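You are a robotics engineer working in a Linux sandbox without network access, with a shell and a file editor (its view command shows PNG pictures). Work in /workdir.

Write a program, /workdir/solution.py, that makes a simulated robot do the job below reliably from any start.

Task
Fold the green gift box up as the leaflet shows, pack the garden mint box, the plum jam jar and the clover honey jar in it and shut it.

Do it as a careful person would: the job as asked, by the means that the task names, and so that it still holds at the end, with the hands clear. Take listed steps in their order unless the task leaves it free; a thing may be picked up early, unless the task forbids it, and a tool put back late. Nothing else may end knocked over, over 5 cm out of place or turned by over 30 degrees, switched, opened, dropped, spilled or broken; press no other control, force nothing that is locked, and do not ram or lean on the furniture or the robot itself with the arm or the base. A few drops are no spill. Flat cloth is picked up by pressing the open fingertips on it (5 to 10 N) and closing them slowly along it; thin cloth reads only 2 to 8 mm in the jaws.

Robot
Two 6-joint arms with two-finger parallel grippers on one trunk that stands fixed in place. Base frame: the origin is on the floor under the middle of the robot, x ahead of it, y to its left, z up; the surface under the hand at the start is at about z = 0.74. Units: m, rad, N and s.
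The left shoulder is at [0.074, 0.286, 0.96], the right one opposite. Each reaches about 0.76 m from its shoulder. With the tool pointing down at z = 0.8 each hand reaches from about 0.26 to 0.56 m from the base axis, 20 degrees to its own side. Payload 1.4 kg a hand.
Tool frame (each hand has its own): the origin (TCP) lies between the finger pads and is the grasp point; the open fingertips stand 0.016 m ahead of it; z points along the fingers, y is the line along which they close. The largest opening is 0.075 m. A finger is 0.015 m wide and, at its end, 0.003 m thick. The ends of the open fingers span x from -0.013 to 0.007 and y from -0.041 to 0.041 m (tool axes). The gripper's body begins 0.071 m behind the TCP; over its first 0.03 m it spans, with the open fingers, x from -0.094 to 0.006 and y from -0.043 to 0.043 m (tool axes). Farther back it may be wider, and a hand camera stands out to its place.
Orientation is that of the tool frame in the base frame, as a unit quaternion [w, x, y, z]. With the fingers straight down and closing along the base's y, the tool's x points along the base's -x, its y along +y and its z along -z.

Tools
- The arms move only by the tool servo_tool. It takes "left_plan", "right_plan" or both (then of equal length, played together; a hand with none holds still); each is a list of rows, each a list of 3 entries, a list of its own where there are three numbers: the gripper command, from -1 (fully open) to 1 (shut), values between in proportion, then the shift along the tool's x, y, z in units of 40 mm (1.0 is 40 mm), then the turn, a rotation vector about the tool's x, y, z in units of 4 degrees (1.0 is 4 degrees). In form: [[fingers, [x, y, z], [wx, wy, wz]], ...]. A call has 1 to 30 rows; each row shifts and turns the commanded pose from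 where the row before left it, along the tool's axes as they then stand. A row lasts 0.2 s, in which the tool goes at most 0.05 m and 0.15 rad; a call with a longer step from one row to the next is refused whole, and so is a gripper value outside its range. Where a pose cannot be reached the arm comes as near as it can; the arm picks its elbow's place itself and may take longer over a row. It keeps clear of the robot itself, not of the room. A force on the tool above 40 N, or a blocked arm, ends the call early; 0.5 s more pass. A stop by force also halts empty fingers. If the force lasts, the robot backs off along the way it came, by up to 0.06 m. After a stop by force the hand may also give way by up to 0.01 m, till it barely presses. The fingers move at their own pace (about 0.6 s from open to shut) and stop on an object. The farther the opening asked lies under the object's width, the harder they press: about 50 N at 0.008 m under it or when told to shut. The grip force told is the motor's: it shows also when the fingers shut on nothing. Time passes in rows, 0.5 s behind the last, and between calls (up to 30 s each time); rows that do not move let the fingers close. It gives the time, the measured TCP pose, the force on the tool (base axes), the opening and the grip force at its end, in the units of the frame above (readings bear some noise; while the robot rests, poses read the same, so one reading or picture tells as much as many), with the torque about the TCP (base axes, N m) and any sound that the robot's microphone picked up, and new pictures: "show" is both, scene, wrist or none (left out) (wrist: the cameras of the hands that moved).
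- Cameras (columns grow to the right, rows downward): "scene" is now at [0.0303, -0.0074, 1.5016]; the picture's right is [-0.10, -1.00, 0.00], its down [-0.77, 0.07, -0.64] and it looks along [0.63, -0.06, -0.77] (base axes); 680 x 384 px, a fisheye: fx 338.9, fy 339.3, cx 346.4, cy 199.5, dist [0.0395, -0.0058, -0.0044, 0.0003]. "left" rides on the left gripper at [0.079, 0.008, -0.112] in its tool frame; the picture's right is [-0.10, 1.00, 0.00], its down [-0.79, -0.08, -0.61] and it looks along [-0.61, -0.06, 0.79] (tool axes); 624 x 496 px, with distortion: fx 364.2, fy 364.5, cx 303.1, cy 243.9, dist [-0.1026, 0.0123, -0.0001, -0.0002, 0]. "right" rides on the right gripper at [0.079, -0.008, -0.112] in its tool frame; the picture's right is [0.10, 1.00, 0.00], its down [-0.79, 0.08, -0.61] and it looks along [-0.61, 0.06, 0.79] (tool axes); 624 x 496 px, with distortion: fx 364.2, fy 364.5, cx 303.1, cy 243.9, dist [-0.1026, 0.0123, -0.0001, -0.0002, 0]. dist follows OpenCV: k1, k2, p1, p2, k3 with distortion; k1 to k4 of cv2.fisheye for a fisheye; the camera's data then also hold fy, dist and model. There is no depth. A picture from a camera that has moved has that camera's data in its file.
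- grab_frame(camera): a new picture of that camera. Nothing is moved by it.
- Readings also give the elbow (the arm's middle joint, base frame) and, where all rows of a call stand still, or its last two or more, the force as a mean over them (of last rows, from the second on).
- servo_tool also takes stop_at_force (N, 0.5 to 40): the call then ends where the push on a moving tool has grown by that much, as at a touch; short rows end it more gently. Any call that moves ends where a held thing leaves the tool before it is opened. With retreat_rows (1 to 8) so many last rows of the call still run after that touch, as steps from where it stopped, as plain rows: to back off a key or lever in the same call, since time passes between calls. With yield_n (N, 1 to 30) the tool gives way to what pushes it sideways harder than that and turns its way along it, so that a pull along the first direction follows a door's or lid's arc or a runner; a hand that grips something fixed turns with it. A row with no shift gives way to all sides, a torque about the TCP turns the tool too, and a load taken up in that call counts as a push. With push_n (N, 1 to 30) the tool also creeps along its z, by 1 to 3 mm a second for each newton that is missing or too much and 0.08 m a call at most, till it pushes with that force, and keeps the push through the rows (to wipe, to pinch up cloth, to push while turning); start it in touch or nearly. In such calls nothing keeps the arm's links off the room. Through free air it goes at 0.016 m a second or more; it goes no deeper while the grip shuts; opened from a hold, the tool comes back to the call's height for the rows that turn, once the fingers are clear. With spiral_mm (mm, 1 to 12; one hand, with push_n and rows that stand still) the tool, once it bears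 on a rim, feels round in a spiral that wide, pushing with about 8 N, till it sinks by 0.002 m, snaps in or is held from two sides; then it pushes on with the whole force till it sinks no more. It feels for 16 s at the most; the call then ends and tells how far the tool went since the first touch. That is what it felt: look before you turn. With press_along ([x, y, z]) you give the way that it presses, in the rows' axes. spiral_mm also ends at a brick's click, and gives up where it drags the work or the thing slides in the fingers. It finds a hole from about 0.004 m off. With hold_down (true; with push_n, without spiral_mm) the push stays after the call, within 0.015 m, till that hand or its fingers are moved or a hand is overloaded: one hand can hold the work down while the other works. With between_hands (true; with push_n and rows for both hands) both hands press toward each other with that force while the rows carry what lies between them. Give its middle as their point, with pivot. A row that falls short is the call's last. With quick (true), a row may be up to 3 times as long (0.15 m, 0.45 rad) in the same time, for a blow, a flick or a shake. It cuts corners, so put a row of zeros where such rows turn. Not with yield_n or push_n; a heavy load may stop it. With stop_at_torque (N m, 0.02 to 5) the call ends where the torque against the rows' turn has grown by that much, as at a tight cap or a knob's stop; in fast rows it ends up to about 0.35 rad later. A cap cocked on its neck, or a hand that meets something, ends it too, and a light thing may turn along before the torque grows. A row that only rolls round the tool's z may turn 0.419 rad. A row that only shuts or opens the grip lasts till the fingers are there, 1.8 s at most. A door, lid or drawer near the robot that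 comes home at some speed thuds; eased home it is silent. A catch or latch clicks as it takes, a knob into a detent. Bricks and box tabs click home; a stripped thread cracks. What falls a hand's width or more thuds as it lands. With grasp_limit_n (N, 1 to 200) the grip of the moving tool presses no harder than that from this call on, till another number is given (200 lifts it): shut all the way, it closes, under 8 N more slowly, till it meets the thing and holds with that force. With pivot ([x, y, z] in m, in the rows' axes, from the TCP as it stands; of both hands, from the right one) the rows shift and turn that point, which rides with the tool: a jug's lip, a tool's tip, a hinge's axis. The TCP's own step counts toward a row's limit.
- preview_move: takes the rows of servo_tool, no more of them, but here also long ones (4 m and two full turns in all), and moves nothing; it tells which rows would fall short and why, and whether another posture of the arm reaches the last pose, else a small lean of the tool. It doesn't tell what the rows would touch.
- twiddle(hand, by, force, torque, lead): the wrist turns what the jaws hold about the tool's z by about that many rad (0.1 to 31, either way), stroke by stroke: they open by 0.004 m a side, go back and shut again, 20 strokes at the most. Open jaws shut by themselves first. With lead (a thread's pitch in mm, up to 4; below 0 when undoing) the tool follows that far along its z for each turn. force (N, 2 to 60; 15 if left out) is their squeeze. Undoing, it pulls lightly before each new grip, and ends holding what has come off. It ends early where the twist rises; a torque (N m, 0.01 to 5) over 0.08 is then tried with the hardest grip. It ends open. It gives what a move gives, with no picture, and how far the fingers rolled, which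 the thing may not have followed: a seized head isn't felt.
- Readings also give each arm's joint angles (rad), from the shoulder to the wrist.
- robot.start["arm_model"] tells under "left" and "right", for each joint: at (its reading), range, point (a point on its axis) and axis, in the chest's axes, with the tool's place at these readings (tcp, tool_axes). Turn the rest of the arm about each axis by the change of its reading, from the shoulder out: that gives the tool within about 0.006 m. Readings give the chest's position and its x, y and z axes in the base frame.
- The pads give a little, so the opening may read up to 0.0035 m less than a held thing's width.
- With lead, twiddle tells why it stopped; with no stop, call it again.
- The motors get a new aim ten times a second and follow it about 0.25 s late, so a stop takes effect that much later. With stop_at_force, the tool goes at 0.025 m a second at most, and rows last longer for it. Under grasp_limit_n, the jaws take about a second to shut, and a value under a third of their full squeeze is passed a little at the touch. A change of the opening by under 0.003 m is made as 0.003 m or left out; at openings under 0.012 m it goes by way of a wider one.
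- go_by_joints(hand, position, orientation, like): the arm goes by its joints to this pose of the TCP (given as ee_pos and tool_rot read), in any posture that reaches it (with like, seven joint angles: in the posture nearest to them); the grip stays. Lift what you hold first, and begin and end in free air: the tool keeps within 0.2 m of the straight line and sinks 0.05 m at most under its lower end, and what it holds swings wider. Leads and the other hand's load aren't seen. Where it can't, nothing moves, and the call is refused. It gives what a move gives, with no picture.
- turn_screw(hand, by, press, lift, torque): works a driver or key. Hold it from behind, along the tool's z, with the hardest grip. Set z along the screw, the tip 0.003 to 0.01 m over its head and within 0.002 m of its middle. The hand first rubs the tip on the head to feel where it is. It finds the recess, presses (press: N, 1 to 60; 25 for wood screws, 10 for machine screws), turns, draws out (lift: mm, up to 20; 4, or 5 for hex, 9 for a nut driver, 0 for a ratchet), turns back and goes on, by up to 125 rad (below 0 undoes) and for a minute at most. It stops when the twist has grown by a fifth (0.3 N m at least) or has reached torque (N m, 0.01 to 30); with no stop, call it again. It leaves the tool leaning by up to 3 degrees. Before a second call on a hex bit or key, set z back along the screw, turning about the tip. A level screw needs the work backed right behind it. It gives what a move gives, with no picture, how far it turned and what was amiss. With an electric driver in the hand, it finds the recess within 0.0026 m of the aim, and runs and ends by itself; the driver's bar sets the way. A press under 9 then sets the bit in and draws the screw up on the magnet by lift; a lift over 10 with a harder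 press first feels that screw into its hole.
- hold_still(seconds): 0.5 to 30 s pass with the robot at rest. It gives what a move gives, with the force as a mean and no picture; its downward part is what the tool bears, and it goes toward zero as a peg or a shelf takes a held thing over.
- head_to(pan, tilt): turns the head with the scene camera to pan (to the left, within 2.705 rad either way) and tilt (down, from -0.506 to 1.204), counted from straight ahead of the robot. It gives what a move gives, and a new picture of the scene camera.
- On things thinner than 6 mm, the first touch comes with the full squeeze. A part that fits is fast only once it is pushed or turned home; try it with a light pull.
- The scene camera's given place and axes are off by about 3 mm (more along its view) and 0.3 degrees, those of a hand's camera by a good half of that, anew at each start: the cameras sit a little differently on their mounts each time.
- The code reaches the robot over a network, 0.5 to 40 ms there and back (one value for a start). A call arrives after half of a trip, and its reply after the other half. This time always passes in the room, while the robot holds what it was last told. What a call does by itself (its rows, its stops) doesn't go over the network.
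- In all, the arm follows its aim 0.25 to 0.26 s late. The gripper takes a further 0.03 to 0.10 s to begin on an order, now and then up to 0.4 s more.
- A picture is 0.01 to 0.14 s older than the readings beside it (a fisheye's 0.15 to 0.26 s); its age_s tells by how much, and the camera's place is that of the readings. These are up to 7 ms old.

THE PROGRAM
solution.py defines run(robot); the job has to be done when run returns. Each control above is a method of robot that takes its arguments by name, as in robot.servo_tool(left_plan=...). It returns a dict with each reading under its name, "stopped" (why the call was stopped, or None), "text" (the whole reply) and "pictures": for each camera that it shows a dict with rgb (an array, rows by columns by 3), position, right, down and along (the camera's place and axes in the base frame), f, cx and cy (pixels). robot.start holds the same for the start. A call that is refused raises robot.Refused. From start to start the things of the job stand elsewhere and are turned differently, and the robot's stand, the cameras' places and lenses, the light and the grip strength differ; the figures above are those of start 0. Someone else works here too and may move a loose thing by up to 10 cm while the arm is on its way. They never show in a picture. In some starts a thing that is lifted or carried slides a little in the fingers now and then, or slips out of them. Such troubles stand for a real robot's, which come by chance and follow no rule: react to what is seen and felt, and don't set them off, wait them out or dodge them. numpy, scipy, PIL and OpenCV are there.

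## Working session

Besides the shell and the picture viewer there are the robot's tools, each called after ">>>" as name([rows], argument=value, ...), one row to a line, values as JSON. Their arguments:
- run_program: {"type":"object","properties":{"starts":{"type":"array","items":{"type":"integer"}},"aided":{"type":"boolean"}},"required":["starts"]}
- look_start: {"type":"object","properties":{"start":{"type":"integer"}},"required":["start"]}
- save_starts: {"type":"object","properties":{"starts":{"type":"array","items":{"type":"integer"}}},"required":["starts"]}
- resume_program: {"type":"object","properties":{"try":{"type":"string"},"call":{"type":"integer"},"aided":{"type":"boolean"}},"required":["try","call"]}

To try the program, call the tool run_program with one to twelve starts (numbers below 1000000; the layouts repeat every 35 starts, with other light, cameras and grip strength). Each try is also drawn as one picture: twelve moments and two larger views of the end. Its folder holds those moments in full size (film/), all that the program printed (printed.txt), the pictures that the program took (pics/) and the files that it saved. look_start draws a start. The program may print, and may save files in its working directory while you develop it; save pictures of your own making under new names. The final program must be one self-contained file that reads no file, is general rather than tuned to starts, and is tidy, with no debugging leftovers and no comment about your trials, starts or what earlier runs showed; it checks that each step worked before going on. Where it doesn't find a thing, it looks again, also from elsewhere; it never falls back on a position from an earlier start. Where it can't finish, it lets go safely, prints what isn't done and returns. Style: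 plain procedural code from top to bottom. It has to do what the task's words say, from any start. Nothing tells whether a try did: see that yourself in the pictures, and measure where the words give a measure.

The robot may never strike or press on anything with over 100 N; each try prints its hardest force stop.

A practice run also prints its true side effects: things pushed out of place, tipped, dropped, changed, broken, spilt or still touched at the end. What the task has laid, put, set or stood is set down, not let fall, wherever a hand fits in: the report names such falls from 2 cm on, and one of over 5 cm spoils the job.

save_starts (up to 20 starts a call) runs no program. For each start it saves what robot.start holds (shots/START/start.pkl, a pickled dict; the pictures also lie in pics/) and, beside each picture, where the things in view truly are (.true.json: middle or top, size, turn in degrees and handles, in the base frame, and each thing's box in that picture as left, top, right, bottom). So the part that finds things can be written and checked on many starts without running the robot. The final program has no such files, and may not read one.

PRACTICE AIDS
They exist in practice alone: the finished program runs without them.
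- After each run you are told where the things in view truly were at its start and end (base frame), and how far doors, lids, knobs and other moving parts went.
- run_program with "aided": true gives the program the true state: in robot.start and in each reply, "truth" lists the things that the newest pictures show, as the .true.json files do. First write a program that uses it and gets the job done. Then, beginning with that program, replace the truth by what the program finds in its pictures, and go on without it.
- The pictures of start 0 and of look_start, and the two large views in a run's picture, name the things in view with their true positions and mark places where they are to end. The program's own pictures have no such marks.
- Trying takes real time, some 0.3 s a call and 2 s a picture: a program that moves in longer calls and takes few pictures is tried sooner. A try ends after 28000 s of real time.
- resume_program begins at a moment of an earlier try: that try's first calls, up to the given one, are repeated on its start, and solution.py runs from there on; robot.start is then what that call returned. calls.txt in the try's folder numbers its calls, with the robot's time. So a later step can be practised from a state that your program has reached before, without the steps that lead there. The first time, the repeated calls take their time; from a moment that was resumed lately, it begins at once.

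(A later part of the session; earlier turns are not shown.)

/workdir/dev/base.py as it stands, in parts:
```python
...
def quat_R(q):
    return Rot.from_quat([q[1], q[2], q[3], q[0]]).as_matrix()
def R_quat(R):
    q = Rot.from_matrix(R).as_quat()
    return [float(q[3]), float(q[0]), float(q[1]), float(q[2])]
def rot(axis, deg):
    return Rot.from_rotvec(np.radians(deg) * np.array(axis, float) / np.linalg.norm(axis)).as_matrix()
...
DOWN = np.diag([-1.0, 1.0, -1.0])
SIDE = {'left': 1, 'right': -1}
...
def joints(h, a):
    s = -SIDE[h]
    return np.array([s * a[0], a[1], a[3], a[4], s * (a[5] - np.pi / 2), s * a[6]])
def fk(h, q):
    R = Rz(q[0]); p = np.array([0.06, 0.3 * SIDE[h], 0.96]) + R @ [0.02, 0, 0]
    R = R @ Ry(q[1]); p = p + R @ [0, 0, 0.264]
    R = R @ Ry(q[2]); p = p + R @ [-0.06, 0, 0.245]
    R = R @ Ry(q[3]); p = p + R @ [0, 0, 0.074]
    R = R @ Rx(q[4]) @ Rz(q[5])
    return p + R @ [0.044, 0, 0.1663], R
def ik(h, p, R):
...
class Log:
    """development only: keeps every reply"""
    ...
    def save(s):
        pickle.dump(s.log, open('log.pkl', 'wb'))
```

>>> run_program(starts=[5], aided=true)

```text
start 5: the program ran to its end; ended at 53 s after 71 calls; force stops 0; side effects: none; picture: runs/004_start5/film.png
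truly, at the start (base frame, m): green gift box middle [0.359, 0.138, 0.741], turned -82.0 degrees; garden mint box middle [0.359, -0.195, 0.758], turned 62.0 degrees; green gift box inside top [0.363, 0.138, 0.743], turned -82.0 degrees; plum jam jar middle [0.505, -0.274, 0.764], turned 62.0 degrees; clover honey jar middle [0.432, -0.234, 0.764], turned 62.0 degrees; green gift box front wall middle [0.27, 0.125, 0.741], turned to 0.0 degrees (shut 90.0, open 0.0); green gift box right front ear middle [0.288, 0.005, 0.741], turned to -0.0 degrees (shut 90.0, open 0.0); green gift box right outer wall middle [0.378, 0.009, 0.741], turned to -0.0 degrees (shut 90.0, open 0.0); green gift box right wall top middle [0.383, -0.026, 0.741], turned to 0.0 degrees (shut 90.0, open 0.0); green gift box back wall middle [0.449, 0.151, 0.741], turned to -0.0 degrees (shut 90.0, open 0.0); preserves tray middle [0.43, -0.233, 0.745], turned 62.0 degrees; green gift box right back ear middle [0.465, 0.03, 0.741], turned to 0.0 degrees (shut 90.0, open 0.0); green gift box right inner wall middle [0.388, -0.06, 0.741], turned to 0.0 degrees (shut 90.0, open 0.0); green gift box left front ear middle [0.253, 0.245, 0.741], turned to -0.0 degrees (shut 90.0, open 0.0); green gift box left outer wall middle [0.34, 0.266, 0.741], turned to -0.0 degrees (shut 90.0, open 0.0); green gift box left back ear middle [0.43, 0.27, 0.741], turned to 0.0 degrees (shut 90.0, open 0.0)
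truly, at the end (base frame, m): green gift box middle [0.359, 0.138, 0.741], turned -82.0 degrees; garden mint box middle [0.359, -0.195, 0.758], turned 62.0 degrees; green gift box inside top [0.363, 0.138, 0.743], turned -82.0 degrees; plum jam jar middle [0.505, -0.274, 0.764], turned 62.0 degrees; clover honey jar middle [0.432, -0.234, 0.764], turned 62.0 degrees; green gift box right wall top middle [0.383, -0.026, 0.741], turned to 0.0 degrees (shut 90.0, open 0.0); green gift box right inner wall middle [0.388, -0.06, 0.741], turned to 0.0 degrees (shut 90.0, open 0.0); green gift box right outer wall middle [0.378, 0.009, 0.741], turned to -0.0 degrees (shut 90.0, open 0.0); green gift box right back ear middle [0.465, 0.03, 0.741], turned to 0.0 degrees (shut 90.0, open 0.0); green gift box right front ear middle [0.288, 0.005, 0.741], turned to -0.0 degrees (shut 90.0, open 0.0); green gift box right lid wing middle [0.553, 0.054, 0.741], turned to 0.0 degrees (shut 90.0, open 0.0); green gift box back wall middle [0.449, 0.151, 0.741], turned to -0.0 degrees (shut 90.0, open 0.0); preserves tray middle [0.43, -0.233, 0.745], turned 62.0 degrees; green gift box left back ear middle [0.43, 0.27, 0.741], turned to 0.0 degrees (shut 90.0, open 0.0); green gift box front wall middle [0.27, 0.125, 0.741], turned to 0.0 degrees (shut 90.0, open 0.0); green gift box left outer wall middle [0.34, 0.266, 0.741], turned to -0.0 degrees (shut 90.0, open 0.0)
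truly, parts that move: green gift box front wall turns from 90 (shut) to 0 (open) degrees: 0 at the start, 0 to 0 on the way, 0 at the end; green gift box right front ear turns from 90 (shut) to 0 (open) degrees: -0 at the start, -0 to -0 on the way, -0 at the end; green gift box right outer wall turns from 90 (shut) to 0 (open) degrees: -0 at the start, -0 to -0 on the way, -0 at the end; green gift box right wall top turns from 90 (shut) to 0 (open) degrees: 0 at the start, 0 to 0 on the way, 0 at the end; green gift box back wall turns from 90 (shut) to 0 (open) degrees: -0 at the start, -0 to -0 on the way, -0 at the end; green gift box right back ear turns from 90 (shut) to 0 (open) degrees: 0 at the start, 0 to 0 on the way, 0 at the end; green gift box right inner wall turns from 90 (shut) to 0 (open) degrees: 0 at the start, 0 to 0 on the way, 0 at the end; green gift box left front ear turns from 90 (shut) to 0 (open) degrees: -0 at the start, -0 to -0 on the way, -0 at the end
'pivot': [0.255, 0.218, 0.741], 'now': -0.0, 'shut_open': [90.0, 0.0]}, {'name': 'green gift box back wall', 'centre': [0.449, 0.151, 0.741], 'moves': 'turns', 'axis': [0.14, -0.99, 0.0], 'pivot': [0.418, 0.146, 0.741], 'now': -0.0, 'shut_open': [90.0, 0.0]}, {'name': 'green gift box left back ear', 'centre': [0.43, 0.27, 0.741], 'handles': [[0.423, 0.29, 0.741]], 'moves': 'turns', 'axis': [0.99, 0.14, 0.0], 'pivot': [0.436, 0.245, 0.741], 'now': 0.0, 'shut_open': [90.0, 0.0]}, {'name': 'green gift box left inner wall', 'centre': [0.33, 0.335, 0.741], 'handles': [[0.327, 0.358, 0.741]], 'moves': 'turns', 'axis': [0.99, 0.14, 0.0], 'pivot': [0.335, 0.304, 0.741], 'now': 0.0, 'shut_open': [90.0, 0.0]}, {'name': 'green gift box right outer wall', 'centre': [0.378, 0.009, 0.741], 'moves': 'turns',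 'axis': [-0.99, -0.14, 0.0], 'pivot': [0.373, 0.04, 0.741], 'now': -0.0, 'shut_open': [90.0, 0.0]}, {'name': 'green gift box left lid wing', 'centre': [0.521, 0.273, 0.741], 'handles': [[0.53, 0.297, 0.741]], 'moves': 'turns', 'axis': [0.99, 0.14, 0.0], 'pivot': [0.523, 0.249, 0.741], 'now': 0.0, 'shut_open': [90.0, 0.0]}, {'name': 'green gift box lid', 'centre': [0.537, 0.163, 0.741], 'moves': 'turns', 'axis': [0.14, -0.99, 0.0], 'pivot': [0.48, 0.155, 0.741], 'now': -0.0, 'shut_open': [90.0, 0.0]}, {'name': 'green gift box right front ear', 'centre': [0.288, 0.005, 0.741], 'handles': [[0.295, -0.015, 0.741]], 'moves': 'turns', 'axis': [-0.99, -0.14, 0.0], 'pivot': [0.283, 0.03, 0.741], 'now': -0.0, 'shut_open': [90.0, 0.0]}], 'pictures': {}}
go 42.2 [0.417, 0.2262, 0.9773] [0.28, 0.628, 0.667, -0.287] [-0.051, 0.34, 0.0, 1.518, 1.318, 0.747, -1.578] [-2.6, -1.6, -1.0] None
go 46.1 [0.415, -0.0147, 0.8838] [0.005, -0.03, 1.0, 0.007] [0.623, 0.96, 0.0, 0.801, 1.367, 1.564, 0.564] [-4.0, -2.2, -1.2] None
go 47.1 [0.4218, -0.0151, 0.8871] [0.017, -0.349, 0.937, 0.009] [0.668, 1.021, 0.0, 0.665, 1.417, 1.564, -0.045] [-4.0, -3.2, -0.9] None
go 48.2 [0.4107, -0.0255, 0.8661] [-0.03, -0.68, 0.733, 0.003] [0.731, 0.974, 0.0, 0.855, 1.374, 1.566, -0.766] [4.5, 3.2, -0.1] None
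go 51.0 [0.4224, -0.0196, 0.8874] [0.014, -0.039, 0.999, 0.012] [0.607, 0.955, 0.0, 0.792, 1.36, 1.566, 0.529] [-3.6, -2.0, -0.4] None
go 52.0 [0.4223, -0.0148, 0.8869] [0.016, -0.349, 0.937, 0.009] [0.668, 1.03, 0.0, 0.651, 1.426, 1.564, -0.044] [-3.3, -3.3, -1.8] None
go 53.1 [0.4109, -0.0254, 0.867] [-0.029, -0.681, 0.732, 0.004] [0.731, 0.974, 0.0, 0.852, 1.377, 1.566, -0.768] [4.1, 3.5, 1.1] None
```

```bash
cd /workdir; ls runs/004_start5 runs/004_start5/pics; cut -c1-200 runs/004_start5/printed.txt | head -90; python3 -c "
import cv2,numpy as np,glob
fs=sorted(glob.glob('runs/004_start5/pics/*_left.png'))[1:]
ims=[cv2.imread(f)[::-1,::-1] for f in fs]
ims=[(255*(i/255.)**0.6).astype(np.uint8) for i in ims]
cv2.imwrite('dev/t.jpg',np.vstack([np.hstack(ims[:3]),np.hstack(ims[3:6])]))
"
```

```text
runs/004_start5:
calls.txt
film
film.png
log.pkl
pics
printed.txt
solution.py

runs/004_start5/pics:
000_left.json
000_left.png
000_right.json
000_right.png
000_scene.json
000_scene.png
052_scene.json
052_scene.png
055_left.json
055_left.png
056_right.json
056_right.png
057_scene.json
057_scene.png
059_left.json
059_left.png
060_right.json
060_right.png
061_scene.json
061_scene.png
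063_left.json
063_left.png
064_right.json
064_right.png
065_scene.json
065_scene.png
068_left.json
068_left.png
069_right.json
069_right.png
070_scene.json
070_scene.png
072_left.json
072_left.png
073_right.json
073_right.png
074_scene.json
074_scene.png
076_left.json
076_left.png
077_right.json
077_right.png
078_scene.json
078_scene.png
go 1.3 [0.3018, -0.4987, 1.0005] [0.013, 0.022, 1.0, -0.006] [-0.614, 0.276, 0.0, 1.424, 1.414, 1.566, -0.571] [-2.8, 1.6, -1.7] None
go 2.3 [0.3437, 0.2028, 0.8944] [-0.029, -0.023, 0.999, 0.011] [0.284, 0.368, 0.0, 1.744, 1.091, 1.573, 0.33] [3.2, -0.3, 0.0] None
(array([-0.29090734,  0.33223311,  1.75690142,  1.05245813, -0.        ,
       -0.29090734]), np.float64(0.4825418742316663))
zero 3.8 [0.3495, 0.2019, 0.8955] [-0.014, -0.01, 1.0, 0.005] [0.286, 0.36, 0.0, 1.744, 1.068, 1.573, 0.305] [2.8, -0.3, 0.1] None
time_s: 3.8
left_ee_pos: [0.3495, 0.2019, 0.8955]
left_tool_rot: [-0.014, -0.01, 1.0, 0.005]
left_wrist_force: [2.8, -0.3, 0.1]
left_mean force: [2.48, -0.23, 0.21]
left_torque: [0.02, 0.03, 0.04]
left_width: 0.075
left_gripper_force: 0.0
left_joint angles: [0.286, 0.36, 0.0, 1.744, 1.068, 1.573, 0.305]
left_elbow: [0.1681, 0.268, 1.2071]
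right_ee_pos: [0.3008, -0.4995, 1.0006]
right_tool_rot: [0.011, 0.008, 1.0, -0.005]
right_wrist_force: [-1.9, 2.2, -1.5]
right_mean force: [-2.03, 1.44, -1.22]
right_torque: [0.01, -0.06, -0.02]
right_width: 0.075
right_gripper_force: 0.0
right_joint angles: [-0.616, 0.278, 0.0, 1.424, 1.419, 1.566, -0.6]
right_elbow: [0.135, -0.3529, 1.2138]
left joints allow a turn about the tool's z of: [2.443, -1.745]
chest position: [0.0001, -0.0, 0.9599]
chest axes: [[1.0, 0.0, 0.0], [0.0, 1.0, 0.0], [0.0, 0.0, 1.0]]
head pan, tilt: [0.157, 1.201] dict_keys(['stopped', 'text', 'time_s', 'left_ee_pos', 'left_tool_rot', 'left_wrist_force', 'left_mean force', 'left_torque', 'left_width', 'left_gripper_force', 'left_j
zero 5.3 [0.3494, 0.2018, 0.8955] [-0.014, -0.01, 1.0, 0.005] [0.286, 0.36, 0.0, 1.744, 1.068, 1.573, 0.305] [3.3, -1.0, 0.1] None
+1mm y 6.0 [0.3498, 0.202, 0.8954] [-0.013, -0.008, 1.0, 0.005] [0.286, 0.36, 0.0, 1.744, 1.066, 1.573, 0.302] [2.5, -0.9, -0.3] None
+1mm y 6.8 [0.3498, 0.202, 0.8954] [-0.012, -0.008, 1.0, 0.005] [0.286, 0.36, 0.0, 1.745, 1.065, 1.573, 0.3] [3.2, -1.3, -0.1] None
+1mm y 7.5 [0.3497, 0.2023, 0.8954] [-0.013, -0.007, 1.0, 0.005] [0.284, 0.358, 0.0, 1.745, 1.066, 1.573, 0.297] [2.8, -0.6, 0.2] None
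+1mm y 8.2 [0.3496, 0.2032, 0.8959] [-0.012, -0.006, 1.0, 0.005] [0.281, 0.356, 0.0, 1.747, 1.065, 1.573, 0.293] [2.6, 0.0, -0.3] None
+1mm y 8.9 [0.3497, 0.2037, 0.8959] [-0.012, -0.005, 1.0, 0.005] [0.281, 0.356, 0.0, 1.747, 1.065, 1.573, 0.291] [2.3, -1.3, 0.6] None
+1mm y 9.7 [0.3488, 0.2045, 0.8955] [-0.013, -0.003, 1.0, 0.005] [0.279, 0.354, 0.0, 1.751, 1.065, 1.573, 0.288] [2.7, -1.2, 0.9] None
+1mm y 10.4 [0.3489, 0.2049, 0.8958] [-0.013, -0.002, 1.0, 0.005] [0.279, 0.353, 0.0, 1.751, 1.065, 1.573, 0.284] [2.8, -1.3, 0.5] None
+1mm y 11.1 [0.3488, 0.2062, 0.8951] [-0.014, -0.003, 1.0, 0.005] [0.276, 0.353, 0.0, 1.754, 1.063, 1.574, 0.283] [3.0, -1.3, 0.7] None
+1mm y 11.8 [0.3489, 0.2067, 0.8954] [-0.013, -0.003, 1.0, 0.005] [0.274, 0.351, 0.0, 1.754, 1.063, 1.574, 0.281] [3.0, -1.4, 0.0] None
+1mm y 12.6 [0.3485, 0.2084, 0.8948] [-0.014, -0.003, 1.0, 0.005] [0.269, 0.351, 0.0, 1.758, 1.063, 1.574, 0.276] [2.5, -1.2, -0.6] None
+1mm y 13.3 [0.3486, 0.2089, 0.8952] [-0.013, -0.003, 1.0, 0.005] [0.267, 0.349, 0.0, 1.758, 1.063, 1.574, 0.274] [3.3, -1.0, 1.1] None
+1mm y 14.0 [0.3484, 0.2091, 0.8961] [-0.012, -0.003, 1.0, 0.005] [0.267, 0.346, 0.0, 1.759, 1.063, 1.574, 0.274] [2.8, -1.2, 0.1] None
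-1mm y 14.7 [0.3485, 0.2096, 0.896] [-0.012, -0.003, 1.0, 0.005] [0.265, 0.346, 0.0, 1.759, 1.063, 1.574, 0.272] [2.6, -1.7, 1.0] None
-1mm y 15.5 [0.3484, 0.2095, 0.896] [-0.012, -0.003, 1.0, 0.005] [0.267, 0.346, 0.0, 1.761, 1.063, 1.574, 0.272] [2.1, -0.9, 0.9] None
-1mm y 16.2 [0.3483, 0.2093, 0.896] [-0.012, -0.003, 1.0, 0.005] [0.267, 0.346, 0.0, 1.761, 1.063, 1.573, 0.272] [1.6, -0.6, -0.1] None
-1mm y 16.9 [0.3483, 0.2093, 0.8961] [-0.012, -0.003, 1.0, 0.005] [0.267, 0.346, 0.0, 1.761, 1.063, 1.573, 0.272] [1.3, -1.7, -1.0] None
-1mm y 17.6 [0.3479, 0.2084, 0.8961] [-0.012, -0.002, 1.0, 0.004] [0.271, 0.346, 0.0, 1.761, 1.061, 1.573, 0.272] [1.4, -1.1, 0.0] None
-1mm y 18.4 [0.3478, 0.2082, 0.8961] [-0.012, -0.001, 1.0, 0.004] [0.271, 0.346, 0.0, 1.761, 1.063, 1.573, 0.272] [1.2, -0.3, -0.1] None
-1mm y 19.1 [0.3477, 0.2079, 0.8961] [-0.012, -0.001, 1.0, 0.004] [0.272, 0.346, 0.0, 1.761, 1.063, 1.573, 0.272] [1.7, -0.5, -0.4] None
-1mm y 19.8 [0.3481, 0.2078, 0.8959] [-0.012, -0.001, 1.0, 0.004] [0.272, 0.346, 0.0, 1.761, 1.063, 1.573, 0.274] [1.4, 0.2, -0.4] None
-1mm y 20.5 [0.3476, 0.207, 0.8959] [-0.012, 0.0, 1.0, 0.004] [0.274, 0.346, 0.0, 1.761, 1.063, 1.573, 0.274] [1.5, -0.9, 0.0] None
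-1mm y 21.2 [0.3473, 0.2064, 0.8961] [-0.012, 0.002, 1.0, 0.005] [0.278, 0.346, 0.0, 1.761, 1.063, 1.573, 0.274] [1.2, 0.2, -0.3] None
-1mm y 22.0 [0.3469, 0.2051, 0.8961] [-0.012, 0.003, 1.0, 0.004] [0.281, 0.346, 0.0, 1.761, 1.063, 1.573, 0.274] [0.3, 0.3, -0.6] None
-1mm y 22.7 [0.3469, 0.205, 0.8961] [-0.012, 0.003, 1.0, 0.004] [0.283, 0.344, 0.0, 1.761, 1.063, 1.573, 0.274] [0.2, 0.1, 0.4] None
+40mm z 23.6 [0.3486, 0.2038, 0.8689] [0.001, 0.004, 1.0, 0.001] [0.284, 0.361, 0.0, 1.847, 0.932, 1.573, 0.276] [-0.1, -0.1, 0.6] None
-40mm z 24.6 [0.3493, 0.2034, 0.8864] [-0.007, 0.004, 1.0, 0.004] [0.284, 0.356, 0.0, 1.784, 1.018, 1.573, 0.276] [-0.6, 0.2, -2.2] None
+40mm z 25.5 [0.3512, 0.2025, 0.8702] [0.003, 0.004, 1.0, 0.001] [0.284, 0.367, 0.0, 1.834, 0.935, 1.573, 0.276] [0.7, -0.4, 1.2] None
-40mm z 26.4 [0.3504, 0.2031, 0.8868] [-0.007, 0.004, 1.0, 0.004] [0.284, 0.36, 0.0, 1.777, 1.021, 1.573, 0.276] [0.5, -0.1, -1.0] None
+40mm z 27.3 [0.3506, 0.2027, 0.8716] [0.003, 0.004, 1.0, 0.0] [0.286, 0.363, 0.0, 1.834, 0.941, 1.573, 0.276] [0.3, 0.2, 1.1] None
-40mm z 28.2 [0.3492, 0.2031, 0.8882] [-0.007, 0.005, 1.0, 0.003] [0.284, 0.354, 0.0, 1.778, 1.025, 1.573, 0.276] [-0.4, 0.9, -1.2] None
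+40mm x 29.2 [0.3096, 0.2026, 0.898] [-0.011, 0.007, 1.0, 0.004] [0.323, 0.216, 0.0, 1.92, 1.03, 1.573, 0.309] [2.6, -1.6, 0.1] None
-40mm x 30.1 [0.3474, 0.1985, 0.9005] [0.007, -0.004, 1.0, -0.001] [0.297, 0.311, 0.0, 1.78, 1.035, 1.573, 0.307] [-1.8, 0.9, 0.3] None
+40mm x 31.0 [0.3093, 0.2014, 0.898] [-0.011, 0.006, 1.0, 0.004] [0.326, 0.213, 0.0, 1.922, 1.028, 1.573, 0.314] [2.2, -0.4, 0.4] None
-40mm x 31.9 [0.3459, 0.198, 0.8994] [0.005, -0.004, 1.0, -0.001] [0.3, 0.311, 0.0, 1.787, 1.033, 1.573, 0.309] [-2.8, -0.6, -0.7] None
+40mm x 32.9 [0.3114, 0.2014, 0.8975] [-0.009, 0.006, 1.0, 0.004] [0.325, 0.22, 0.0, 1.916, 1.026, 1.573, 0.312] [1.8, -1.6, 0.7] None
-40mm x 33.8 [0.3483, 0.1982, 0.8998] [0.007, -0.005, 1.0, -0.001] [0.297, 0.316, 0.0, 1.778, 1.033, 1.573, 0.307] [-1.8, 0.7, -1.5] None
hold 37.3 [0.3487, 0.1984, 0.8999] [0.007, -0.004, 1.0, -0.001] [0.297, 0.316, 0.0, 1.777, 1.033, 1.573, 0.304] [-2.1, 0.1, 0.4] None
hold 40.8 [0.3492, 0.1985, 0.9] [0.008, -0.004, 1.0, -0.001] [0.297, 0.316, 0.0, 1.777, 1.033, 1.573, 0.304] [-3.0, 0.2, -0.9] None
{'stopped': None, 'text': 'left hand would fall short: row 1 (row 1: joint 4 at its end (1 is at the shoulder); short by 0.278 m and 0.0 rad; no clear posture reaches the last pose from here)', 'left 
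go 42.2 [0.417, 0.2262, 0.9773] [0.28, 0.628, 0.667, -0.287] [-0.051, 0.34, 0.0, 1.518, 1.318, 0.747, -1.578] [-2.6, -1.6, -1.0] None
go 46.1 [0.415, -0.0147, 0.8838] [0.005, -0.03, 1.0, 0.007] [0.623, 0.96, 0.0, 0.801, 1.367, 1.564, 0.564] [-4.0, -2.2, -1.2] None
go 47.1 [0.4218, -0.0151, 0.8871] [0.017, -0.349, 0.937, 0.009] [0.668, 1.021, 0.0, 0.665, 1.417, 1.564, -0.045] [-4.0, -3.2, -0.9] None
go 48.2 [0.4107, -0.0255, 0.8661] [-0.03, -0.68, 0.733, 0.003] [0.731, 0.974, 0.0, 0.855, 1.374, 1.566, -0.766] [4.5, 3.2, -0.1] None
go 51.0 [0.4224, -0.0196, 0.8874] [0.014, -0.039, 0.999, 0.012] [0.607, 0.955, 0.0, 0.792, 1.36, 1.566, 0.529] [-3.6, -2.0, -0.4] None
go 52.0 [0.4223, -0.0148, 0.8869] [0.016, -0.349, 0.937, 0.009] [0.668, 1.03, 0.0, 0.651, 1.426, 1.564, -0.044] [-3.3, -3.3, -1.8] None
go 53.1 [0.4109, -0.0254, 0.867] [-0.029, -0.681, 0.732, 0.004] [0.731, 0.974, 0.0, 0.852, 1.377, 1.566, -0.768] [4.1, 3.5, 1.1] None
```

View /workdir/dev/t.jpg

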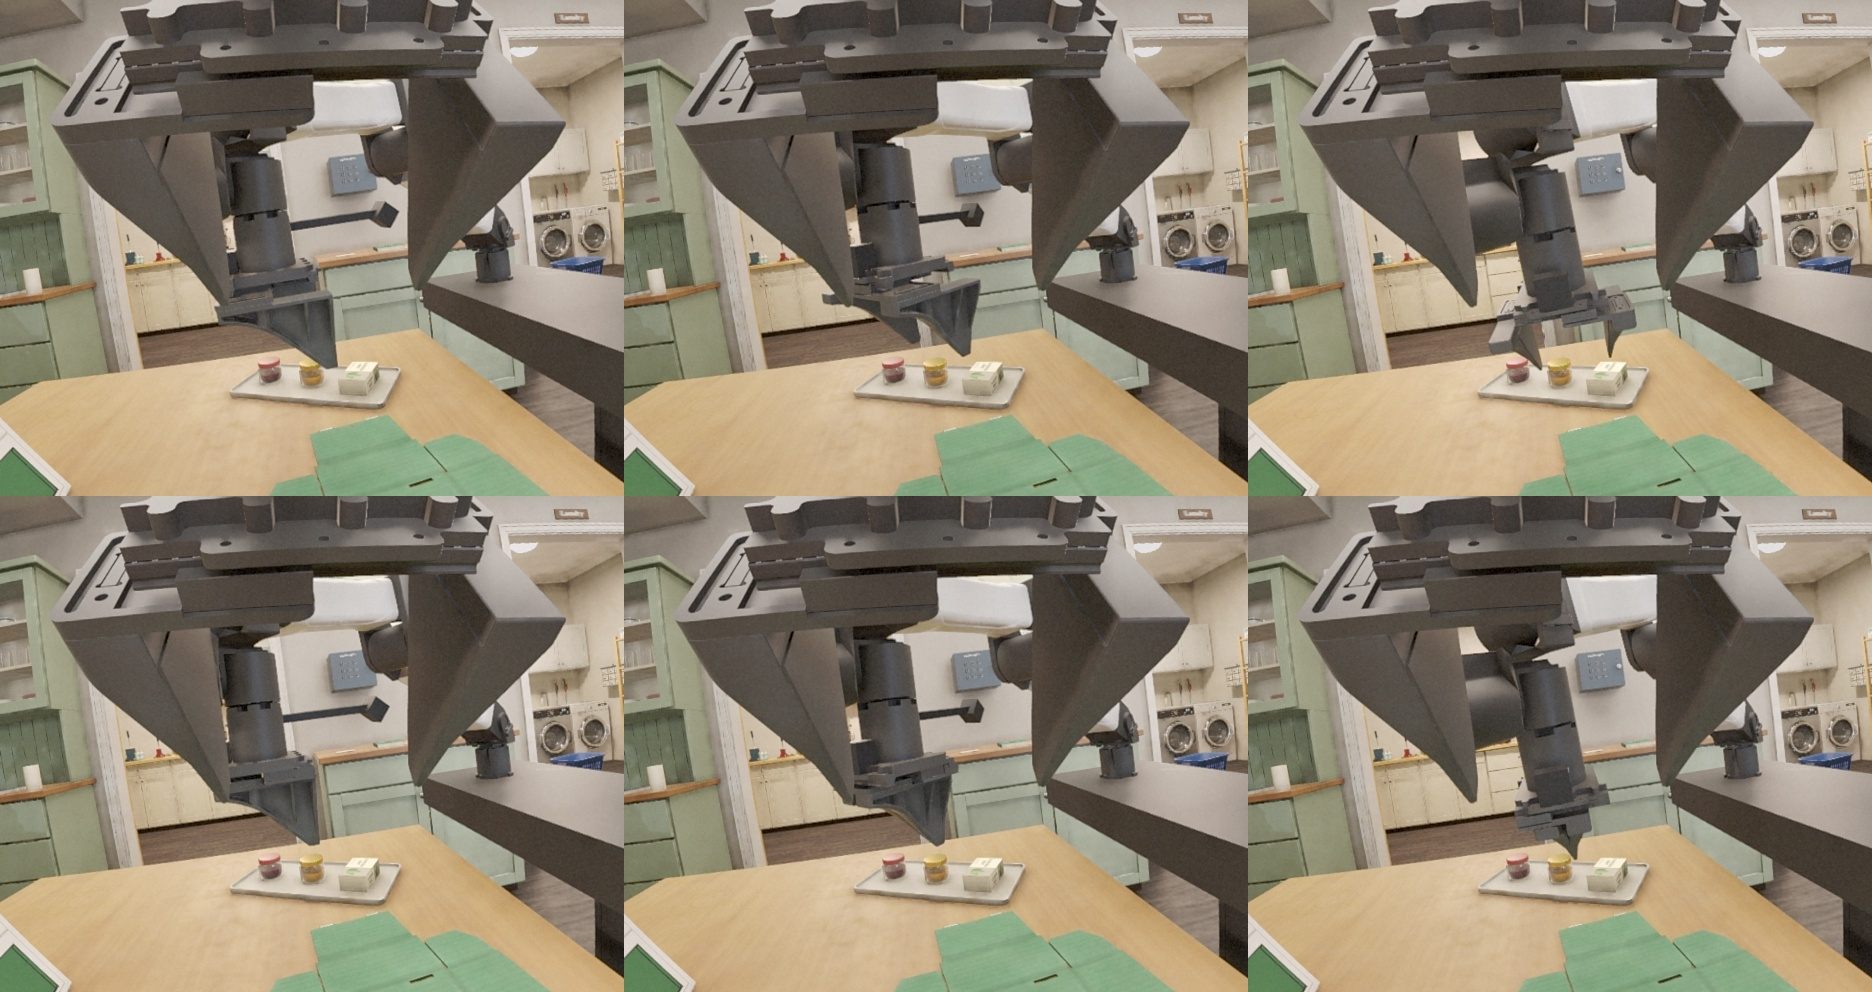

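```bash
cd /workdir/dev; cat > an1.py <<'E'
from base import *
import sys
np.set_printoptions(precision=3,suppress=True,linewidth=200)
def jac(h,q):
    p,R=fk(h,q); J=np.zeros((6,6))
    for j in range(6):
        d=q.copy(); d[j]+=1e-6; p2,R2=fk(h,d)
        J[:3,j]=(p2-p)/1e-6; J[3:,j]=Rot.from_matrix(R2@R.T).as_rotvec()/1e-6
    return J
if __name__=='__main__':
  log=pickle.load(open(sys.argv[1],'rb'))
  cmd={}
  A=[];B=[]
  for n,name,kw,r in log:
    hs=[]
    if name=='go_by_joints': cmd[kw['hand']]=(np.array(kw['position']),quat_R(kw['orientation'])); hs=[kw['hand']]
    if name=='servo_tool':
        for h in SIDE:
            if h+'_plan' in kw and h in cmd:
                p,R=cmd[h]
                for g,t,w in kw[h+'_plan']:
                    p=p+R@np.array(t)*0.04; R=R@Rot.from_rotvec(np.radians(4)*np.array(w)).as_matrix()
                cmd[h]=(p,R); hs.append(h)
    for h in hs:
        qc=ik(h,*cmd[h])[0]; q=joints(h,r[h+'_joint angles'])
        tau=-jac(h,q).T@np.r_[r[h+'_wrist_force'],r[h+'_torque']]
        print(n,h[0],name[:2],qc-q,tau)
        A.append(qc-q);B.append(tau)
  A=np.array(A);B=np.array(B)
  for j in range(6):
    c=np.polyfit(A[:,j],B[:,j],1); print(j,c,np.std(B[:,j]-np.polyval(c,A[:,j])))
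E
python3 an1.py ../runs/004_start5/log.pkl
```

```text
1 r go [ 0.     0.019 -0.017  0.027  0.005 -0.043] [ 0.209 -0.295 -0.989 -0.652  0.023 -0.107]
2 l go [-0.007 -0.036  0.013 -0.039  0.002  0.039] [-0.276  0.165  0.943  0.707  0.062  0.067]
3 l se [-0.005 -0.028  0.013 -0.016  0.002  0.014] [-0.229  0.173  0.849  0.623  0.091  0.056]
4 l se [-0.005 -0.028  0.013 -0.016  0.002  0.014] [-0.076  0.239  1.082  0.807 -0.002  0.087]
5 l se [-0.002 -0.029  0.014 -0.014  0.002  0.014] [ 0.005  0.061  0.745  0.624 -0.01   0.052]
6 l se [ 0.001 -0.03   0.015 -0.013  0.002  0.015] [ 0.032  0.202  1.06   0.833 -0.046  0.09 ]
7 l se [ 0.001 -0.029  0.016 -0.015  0.002  0.014] [-0.139  0.222  0.91   0.654  0.025  0.068]
8 l se [ 0.001 -0.028  0.015 -0.014  0.002  0.013] [-0.281  0.028  0.674  0.565  0.14   0.032]
9 l se [ 0.004 -0.029  0.017 -0.014  0.002  0.014] [ 0.105  0.328  0.909  0.577 -0.082  0.109]
10 l se [ 0.005 -0.028  0.014 -0.015  0.002  0.014] [ 0.049  0.41   1.052  0.621 -0.07   0.094]
11 l se [ 0.007 -0.028  0.015 -0.015  0.002  0.012] [ 0.089  0.328  1.038  0.695 -0.09   0.077]
12 l se [ 0.007 -0.029  0.014 -0.013  0.003  0.014] [ 0.043  0.39   1.128  0.721 -0.088  0.108]
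13 l se [ 0.008 -0.028  0.015 -0.014  0.003  0.015] [ 0.075  0.181  0.991  0.752 -0.1    0.112]
14 l se [ 0.006 -0.029  0.012 -0.014  0.003  0.013] [ 0.098 -0.006  0.725  0.668 -0.101  0.073]
15 l se [ 0.007 -0.028  0.014 -0.014  0.003  0.014] [-0.011  0.501  1.257  0.738 -0.028  0.044]
16 l se [ 0.009 -0.026  0.014 -0.015  0.003  0.016] [ 0.042  0.226  0.967  0.722 -0.092  0.103]
17 l se [ 0.005 -0.025  0.013 -0.014  0.003  0.012] [ 0.207  0.422  1.066  0.609 -0.145  0.126]
18 l se [ 0.004 -0.024  0.009 -0.014  0.003  0.009] [-0.001  0.387  0.868  0.484 -0.058  0.11 ]
19 l se [ 0.001 -0.023  0.008 -0.014  0.002  0.006] [ 0.018  0.026  0.457  0.356 -0.051  0.036]
20 l se [-0.002 -0.022  0.007 -0.013  0.002  0.003] [ 0.362 -0.194  0.318  0.434 -0.201  0.086]
21 l se [-0.001 -0.021  0.005 -0.011  0.002  0.   ] [ 0.198  0.084  0.492  0.371 -0.11   0.039]
22 l se [-0.003 -0.02   0.004 -0.013  0.002 -0.002] [-0.064  0.027  0.343  0.276  0.019  0.054]
23 l se [-0.005 -0.019  0.003 -0.012  0.002 -0.005] [-0.053 -0.028  0.448  0.414 -0.009  0.062]
24 l se [-0.008 -0.018  0.001 -0.012  0.002 -0.006] [-0.186 -0.038  0.32   0.321  0.128 -0.008]
25 l se [-0.009 -0.017  0.    -0.012  0.002 -0.009] [ 0.149  0.073  0.492  0.368 -0.097  0.009]
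26 l se [-0.007 -0.016 -0.001 -0.011  0.002 -0.011] [-0.13  -0.029  0.271  0.262  0.107 -0.048]
27 l se [-0.007 -0.015 -0.003 -0.011  0.002 -0.014] [-0.064 -0.121 -0.017  0.113  0.059 -0.063]
28 l se [-0.008 -0.012 -0.004 -0.011  0.002 -0.017] [-0.018  0.082  0.087 -0.021  0.02  -0.035]
29 l se [-0.007  0.024  0.006 -0.028  0.002 -0.015] [ 0.038  0.095  0.023 -0.11  -0.006  0.004]
30 l se [-0.007 -0.024 -0.027  0.034  0.002 -0.015] [ 0.01  -0.606 -0.56   0.016  0.018 -0.018]
31 l se [-0.007  0.018  0.019 -0.031  0.002 -0.015] [ 0.089  0.361  0.441  0.086 -0.04  -0.023]
32 l se [-0.007 -0.028 -0.02   0.031  0.002 -0.015] [-0.009 -0.242 -0.023  0.175  0.031 -0.005]
33 l se [-0.005  0.022  0.019 -0.037  0.002 -0.015] [-0.077  0.269  0.223 -0.056  0.045 -0.019]
34 l se [-0.007 -0.022 -0.021  0.027  0.002 -0.015] [-0.172 -0.297 -0.344 -0.006  0.114 -0.089]
35 l se [-0.005 -0.022  0.014 -0.017  0.002 -0.019] [ 0.217  0.193  0.954  0.691 -0.1   -0.001]
36 l se [ 0.006  0.021 -0.023  0.017  0.002  0.016] [-0.086 -0.007 -0.53  -0.465  0.038 -0.03 ]
37 l se [-0.002 -0.019  0.012 -0.015  0.002 -0.014] [-0.067  0.239  0.787  0.514  0.04  -0.034]
38 l se [ 0.009  0.021 -0.03   0.019  0.002  0.018] [ 0.417 -0.325 -0.896 -0.549 -0.237  0.065]
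39 l se [-0.003 -0.026  0.018 -0.013  0.002 -0.016] [ 0.255  0.281  0.812  0.466 -0.134  0.04 ]
40 l se [ 0.006  0.016 -0.021  0.019  0.002  0.016] [-0.069 -0.525 -0.885 -0.386  0.081  0.018]
44 l go [ 0.002  0.021 -0.018  0.026  0.047  0.075] [ 0.734 -0.273 -0.852 -0.568 -0.084  0.129]
46 r se [ 0.     0.014 -0.007  0.019  0.005 -0.012] [ 0.166 -0.043 -0.235 -0.16  -0.058  0.006]
47 r go [-0.017  0.023 -0.028  0.019  0.007  0.042] [-0.36  -0.858 -1.285 -1.039  0.043  0.087]
51 r go [ 0.004  0.031 -0.022  0.03   0.007 -0.068] [ 0.02  -0.65  -1.154 -1.09  -0.034 -0.007]
55 r go [ 0.002 -0.041  0.011 -0.031  0.005 -0.072] [ 0.133  0.454  1.29   1.29  -0.118  0.166]
59 r se [ 0.003 -0.034  0.011 -0.02   0.005 -0.011] [-0.266  0.579  1.167  1.028  0.036  0.077]
60 r go [-0.001  0.028 -0.019  0.026  0.005  0.077] [-0.322 -0.434 -0.973 -0.938  0.085  0.115]
64 r go [ 0.004  0.022 -0.008  0.021  0.007 -0.069] [ 0.296 -1.082 -1.305 -1.006 -0.092 -0.024]
68 r go [ 0.002 -0.041  0.014 -0.034  0.005 -0.07 ] [-0.032  0.905  1.464  1.166 -0.028  0.098]
0 [12.101  0.03 ] 0.18508970207879355
1 [-10.711  -0.101] 0.29042655596937067
2 [45.481  0.23 ] 0.35250029133877986
3 [-22.035   0.126] 0.37904775780824346
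4 [-1.544 -0.017] 0.08331007022161395
5 [0.843 0.041] 0.055591263172426186
```

```bash
cd /workdir; cat >> dev/base.py <<'E'

DEAD = np.array([0.007, 0.025, 0.018, 0.015, 0.008, 0.015])
S = {}
def take(r):
    for h in SIDE:
        S[h]['q'] = joints(h, r[h + '_joint angles'])
        S[h]['F'] = np.array(r.get(h + '_mean force', r[h + '_wrist_force']))
        S[h]['w'] = r[h + '_width']
    S['r'] = r
    return r
def init(robot):
    S['robot'] = robot
    for h in SIDE:
        S[h] = {'g': -1.0}
    take(robot.start)
    for h in SIDE:
        S[h]['qc'] = S[h]['q'].copy()
def jump(h, p, R):
    q, m = ik(h, p, R)
    r = S['robot'].go_by_joints(hand=h, position=[float(v) for v in p], orientation=R_quat(R))
    S[h]['qc'] = q
    return take(r)
def send(plans, **kw):
    """plans: hand -> list of (qc, grip)"""
    n = max(len(v) for v in plans.values())
    for i in range(0, n, 30):
        arg = {}
        for h, plan in plans.items():
            plan = (plan + [plan[-1]] * n)[i:min(n, i + 30)]
            p, R = fk(h, S[h]['qc']); rows = []
            for qc, g in plan:
                p2, R2 = fk(h, qc)
                rows.append([float(g), [float(v) for v in R.T @ (p2 - p) / 0.04], [float(v) for v in Rot.from_matrix(R.T @ R2).as_rotvec() / np.radians(4)]])
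                p, R = p2, R2
            arg[h + '_plan'] = rows
            S[h]['qc'], S[h]['g'] = plan[-1][0].copy(), plan[-1][1]
        r = take(S['robot'].servo_tool(**arg, **kw))
        if r['stopped']:
            print('STOPPED', r['stopped'])
            break
    return r
def jline(h, q, g=None, dp=0.04, da=0.12):
    """commanded joints from the present command to q"""
    q0 = S[h]['qc']; g = S[h]['g'] if g is None else g
    for n in range(1, 200):
        qs = [q0 + (q - q0) * (i / n) for i in range(n + 1)]
        ps = [fk(h, v) for v in qs]
        if all(np.linalg.norm(a[0] - b[0]) <= dp and Rot.from_matrix(a[1].T @ b[1]).magnitude() <= da for a, b in zip(ps, ps[1:])):
            return [(v, g) for v in qs[1:]]
E
cat > dev/e2.py <<'E'
def run(robot):
    robot=Log(robot)
    try: main(robot)
    finally: robot.save()
CAM=lambda h:(np.array([0.079,0.008*SIDE[h],-0.112]),np.array([-0.35,0,0.94]))
def main(robot):
    init(robot)
    rng=np.random.default_rng(1)
    box=[t for t in robot.start['truth'] if t['name']=='green gift box'][0]
    c=np.array(box['centre'])
    park={'left':[0.25,0.55,0.98],'right':[0.25,-0.5,0.98]}
    for h in SIDE: jump(h,park[h],DOWN)
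    send({h:[(S[h]['qc'],1)]*3 for h in SIDE})
    take(robot.head_to(pan=0.3,tilt=1.0))
    for h in SIDE:
        poses=[]
        while len(poses)<30:
            R=rot([0,0,1],rng.uniform(-120,120))@DOWN
            t=rng.uniform(0,45); a=rng.uniform(0,2*np.pi)
            R=rot([np.cos(a),np.sin(a),0],t)@R
            cp,cd=CAM(h); d=R@cd
            if d[2]>-0.75: continue
            aim=c+np.r_[rng.uniform(-0.05,0.1),rng.uniform(-0.08,0.08),0]
            p=aim-d*rng.uniform(0.26,0.38)-R@cp
            q,m=ik(h,p,R)
            if m<0.1 or p[2]<0.85 or p[0]>0.52 or p[0]<0.22: continue
            poses.append(q)
        # nearest neighbour order
        cur=S[h]['qc']
        while poses:
            i=int(np.argmin([np.abs(q-cur).max() for q in poses])); cur=poses.pop(i)
            qc=cur+DEAD*np.sign(cur-S[h]['q'])
            plan=jline(h,qc)
            if min(fk(h,v)[0][2] for v,g in plan)<0.81: print('skip'); cur=S[h]['qc']; continue
            r=send({h:plan+[plan[-1]]*3})
            print(h,np.round(cur,2),np.round(cur-S[h]['q'],3),np.round((fk(h,cur)[0]-fk(h,S[h]['q'])[0])*1000,1))
            robot.grab_frame(camera=h)
        send({h:jline(h,ik(h,park[h],DOWN)[0])})
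E
cat dev/base.py dev/e2.py > solution.py
```

```text
(no output)
```

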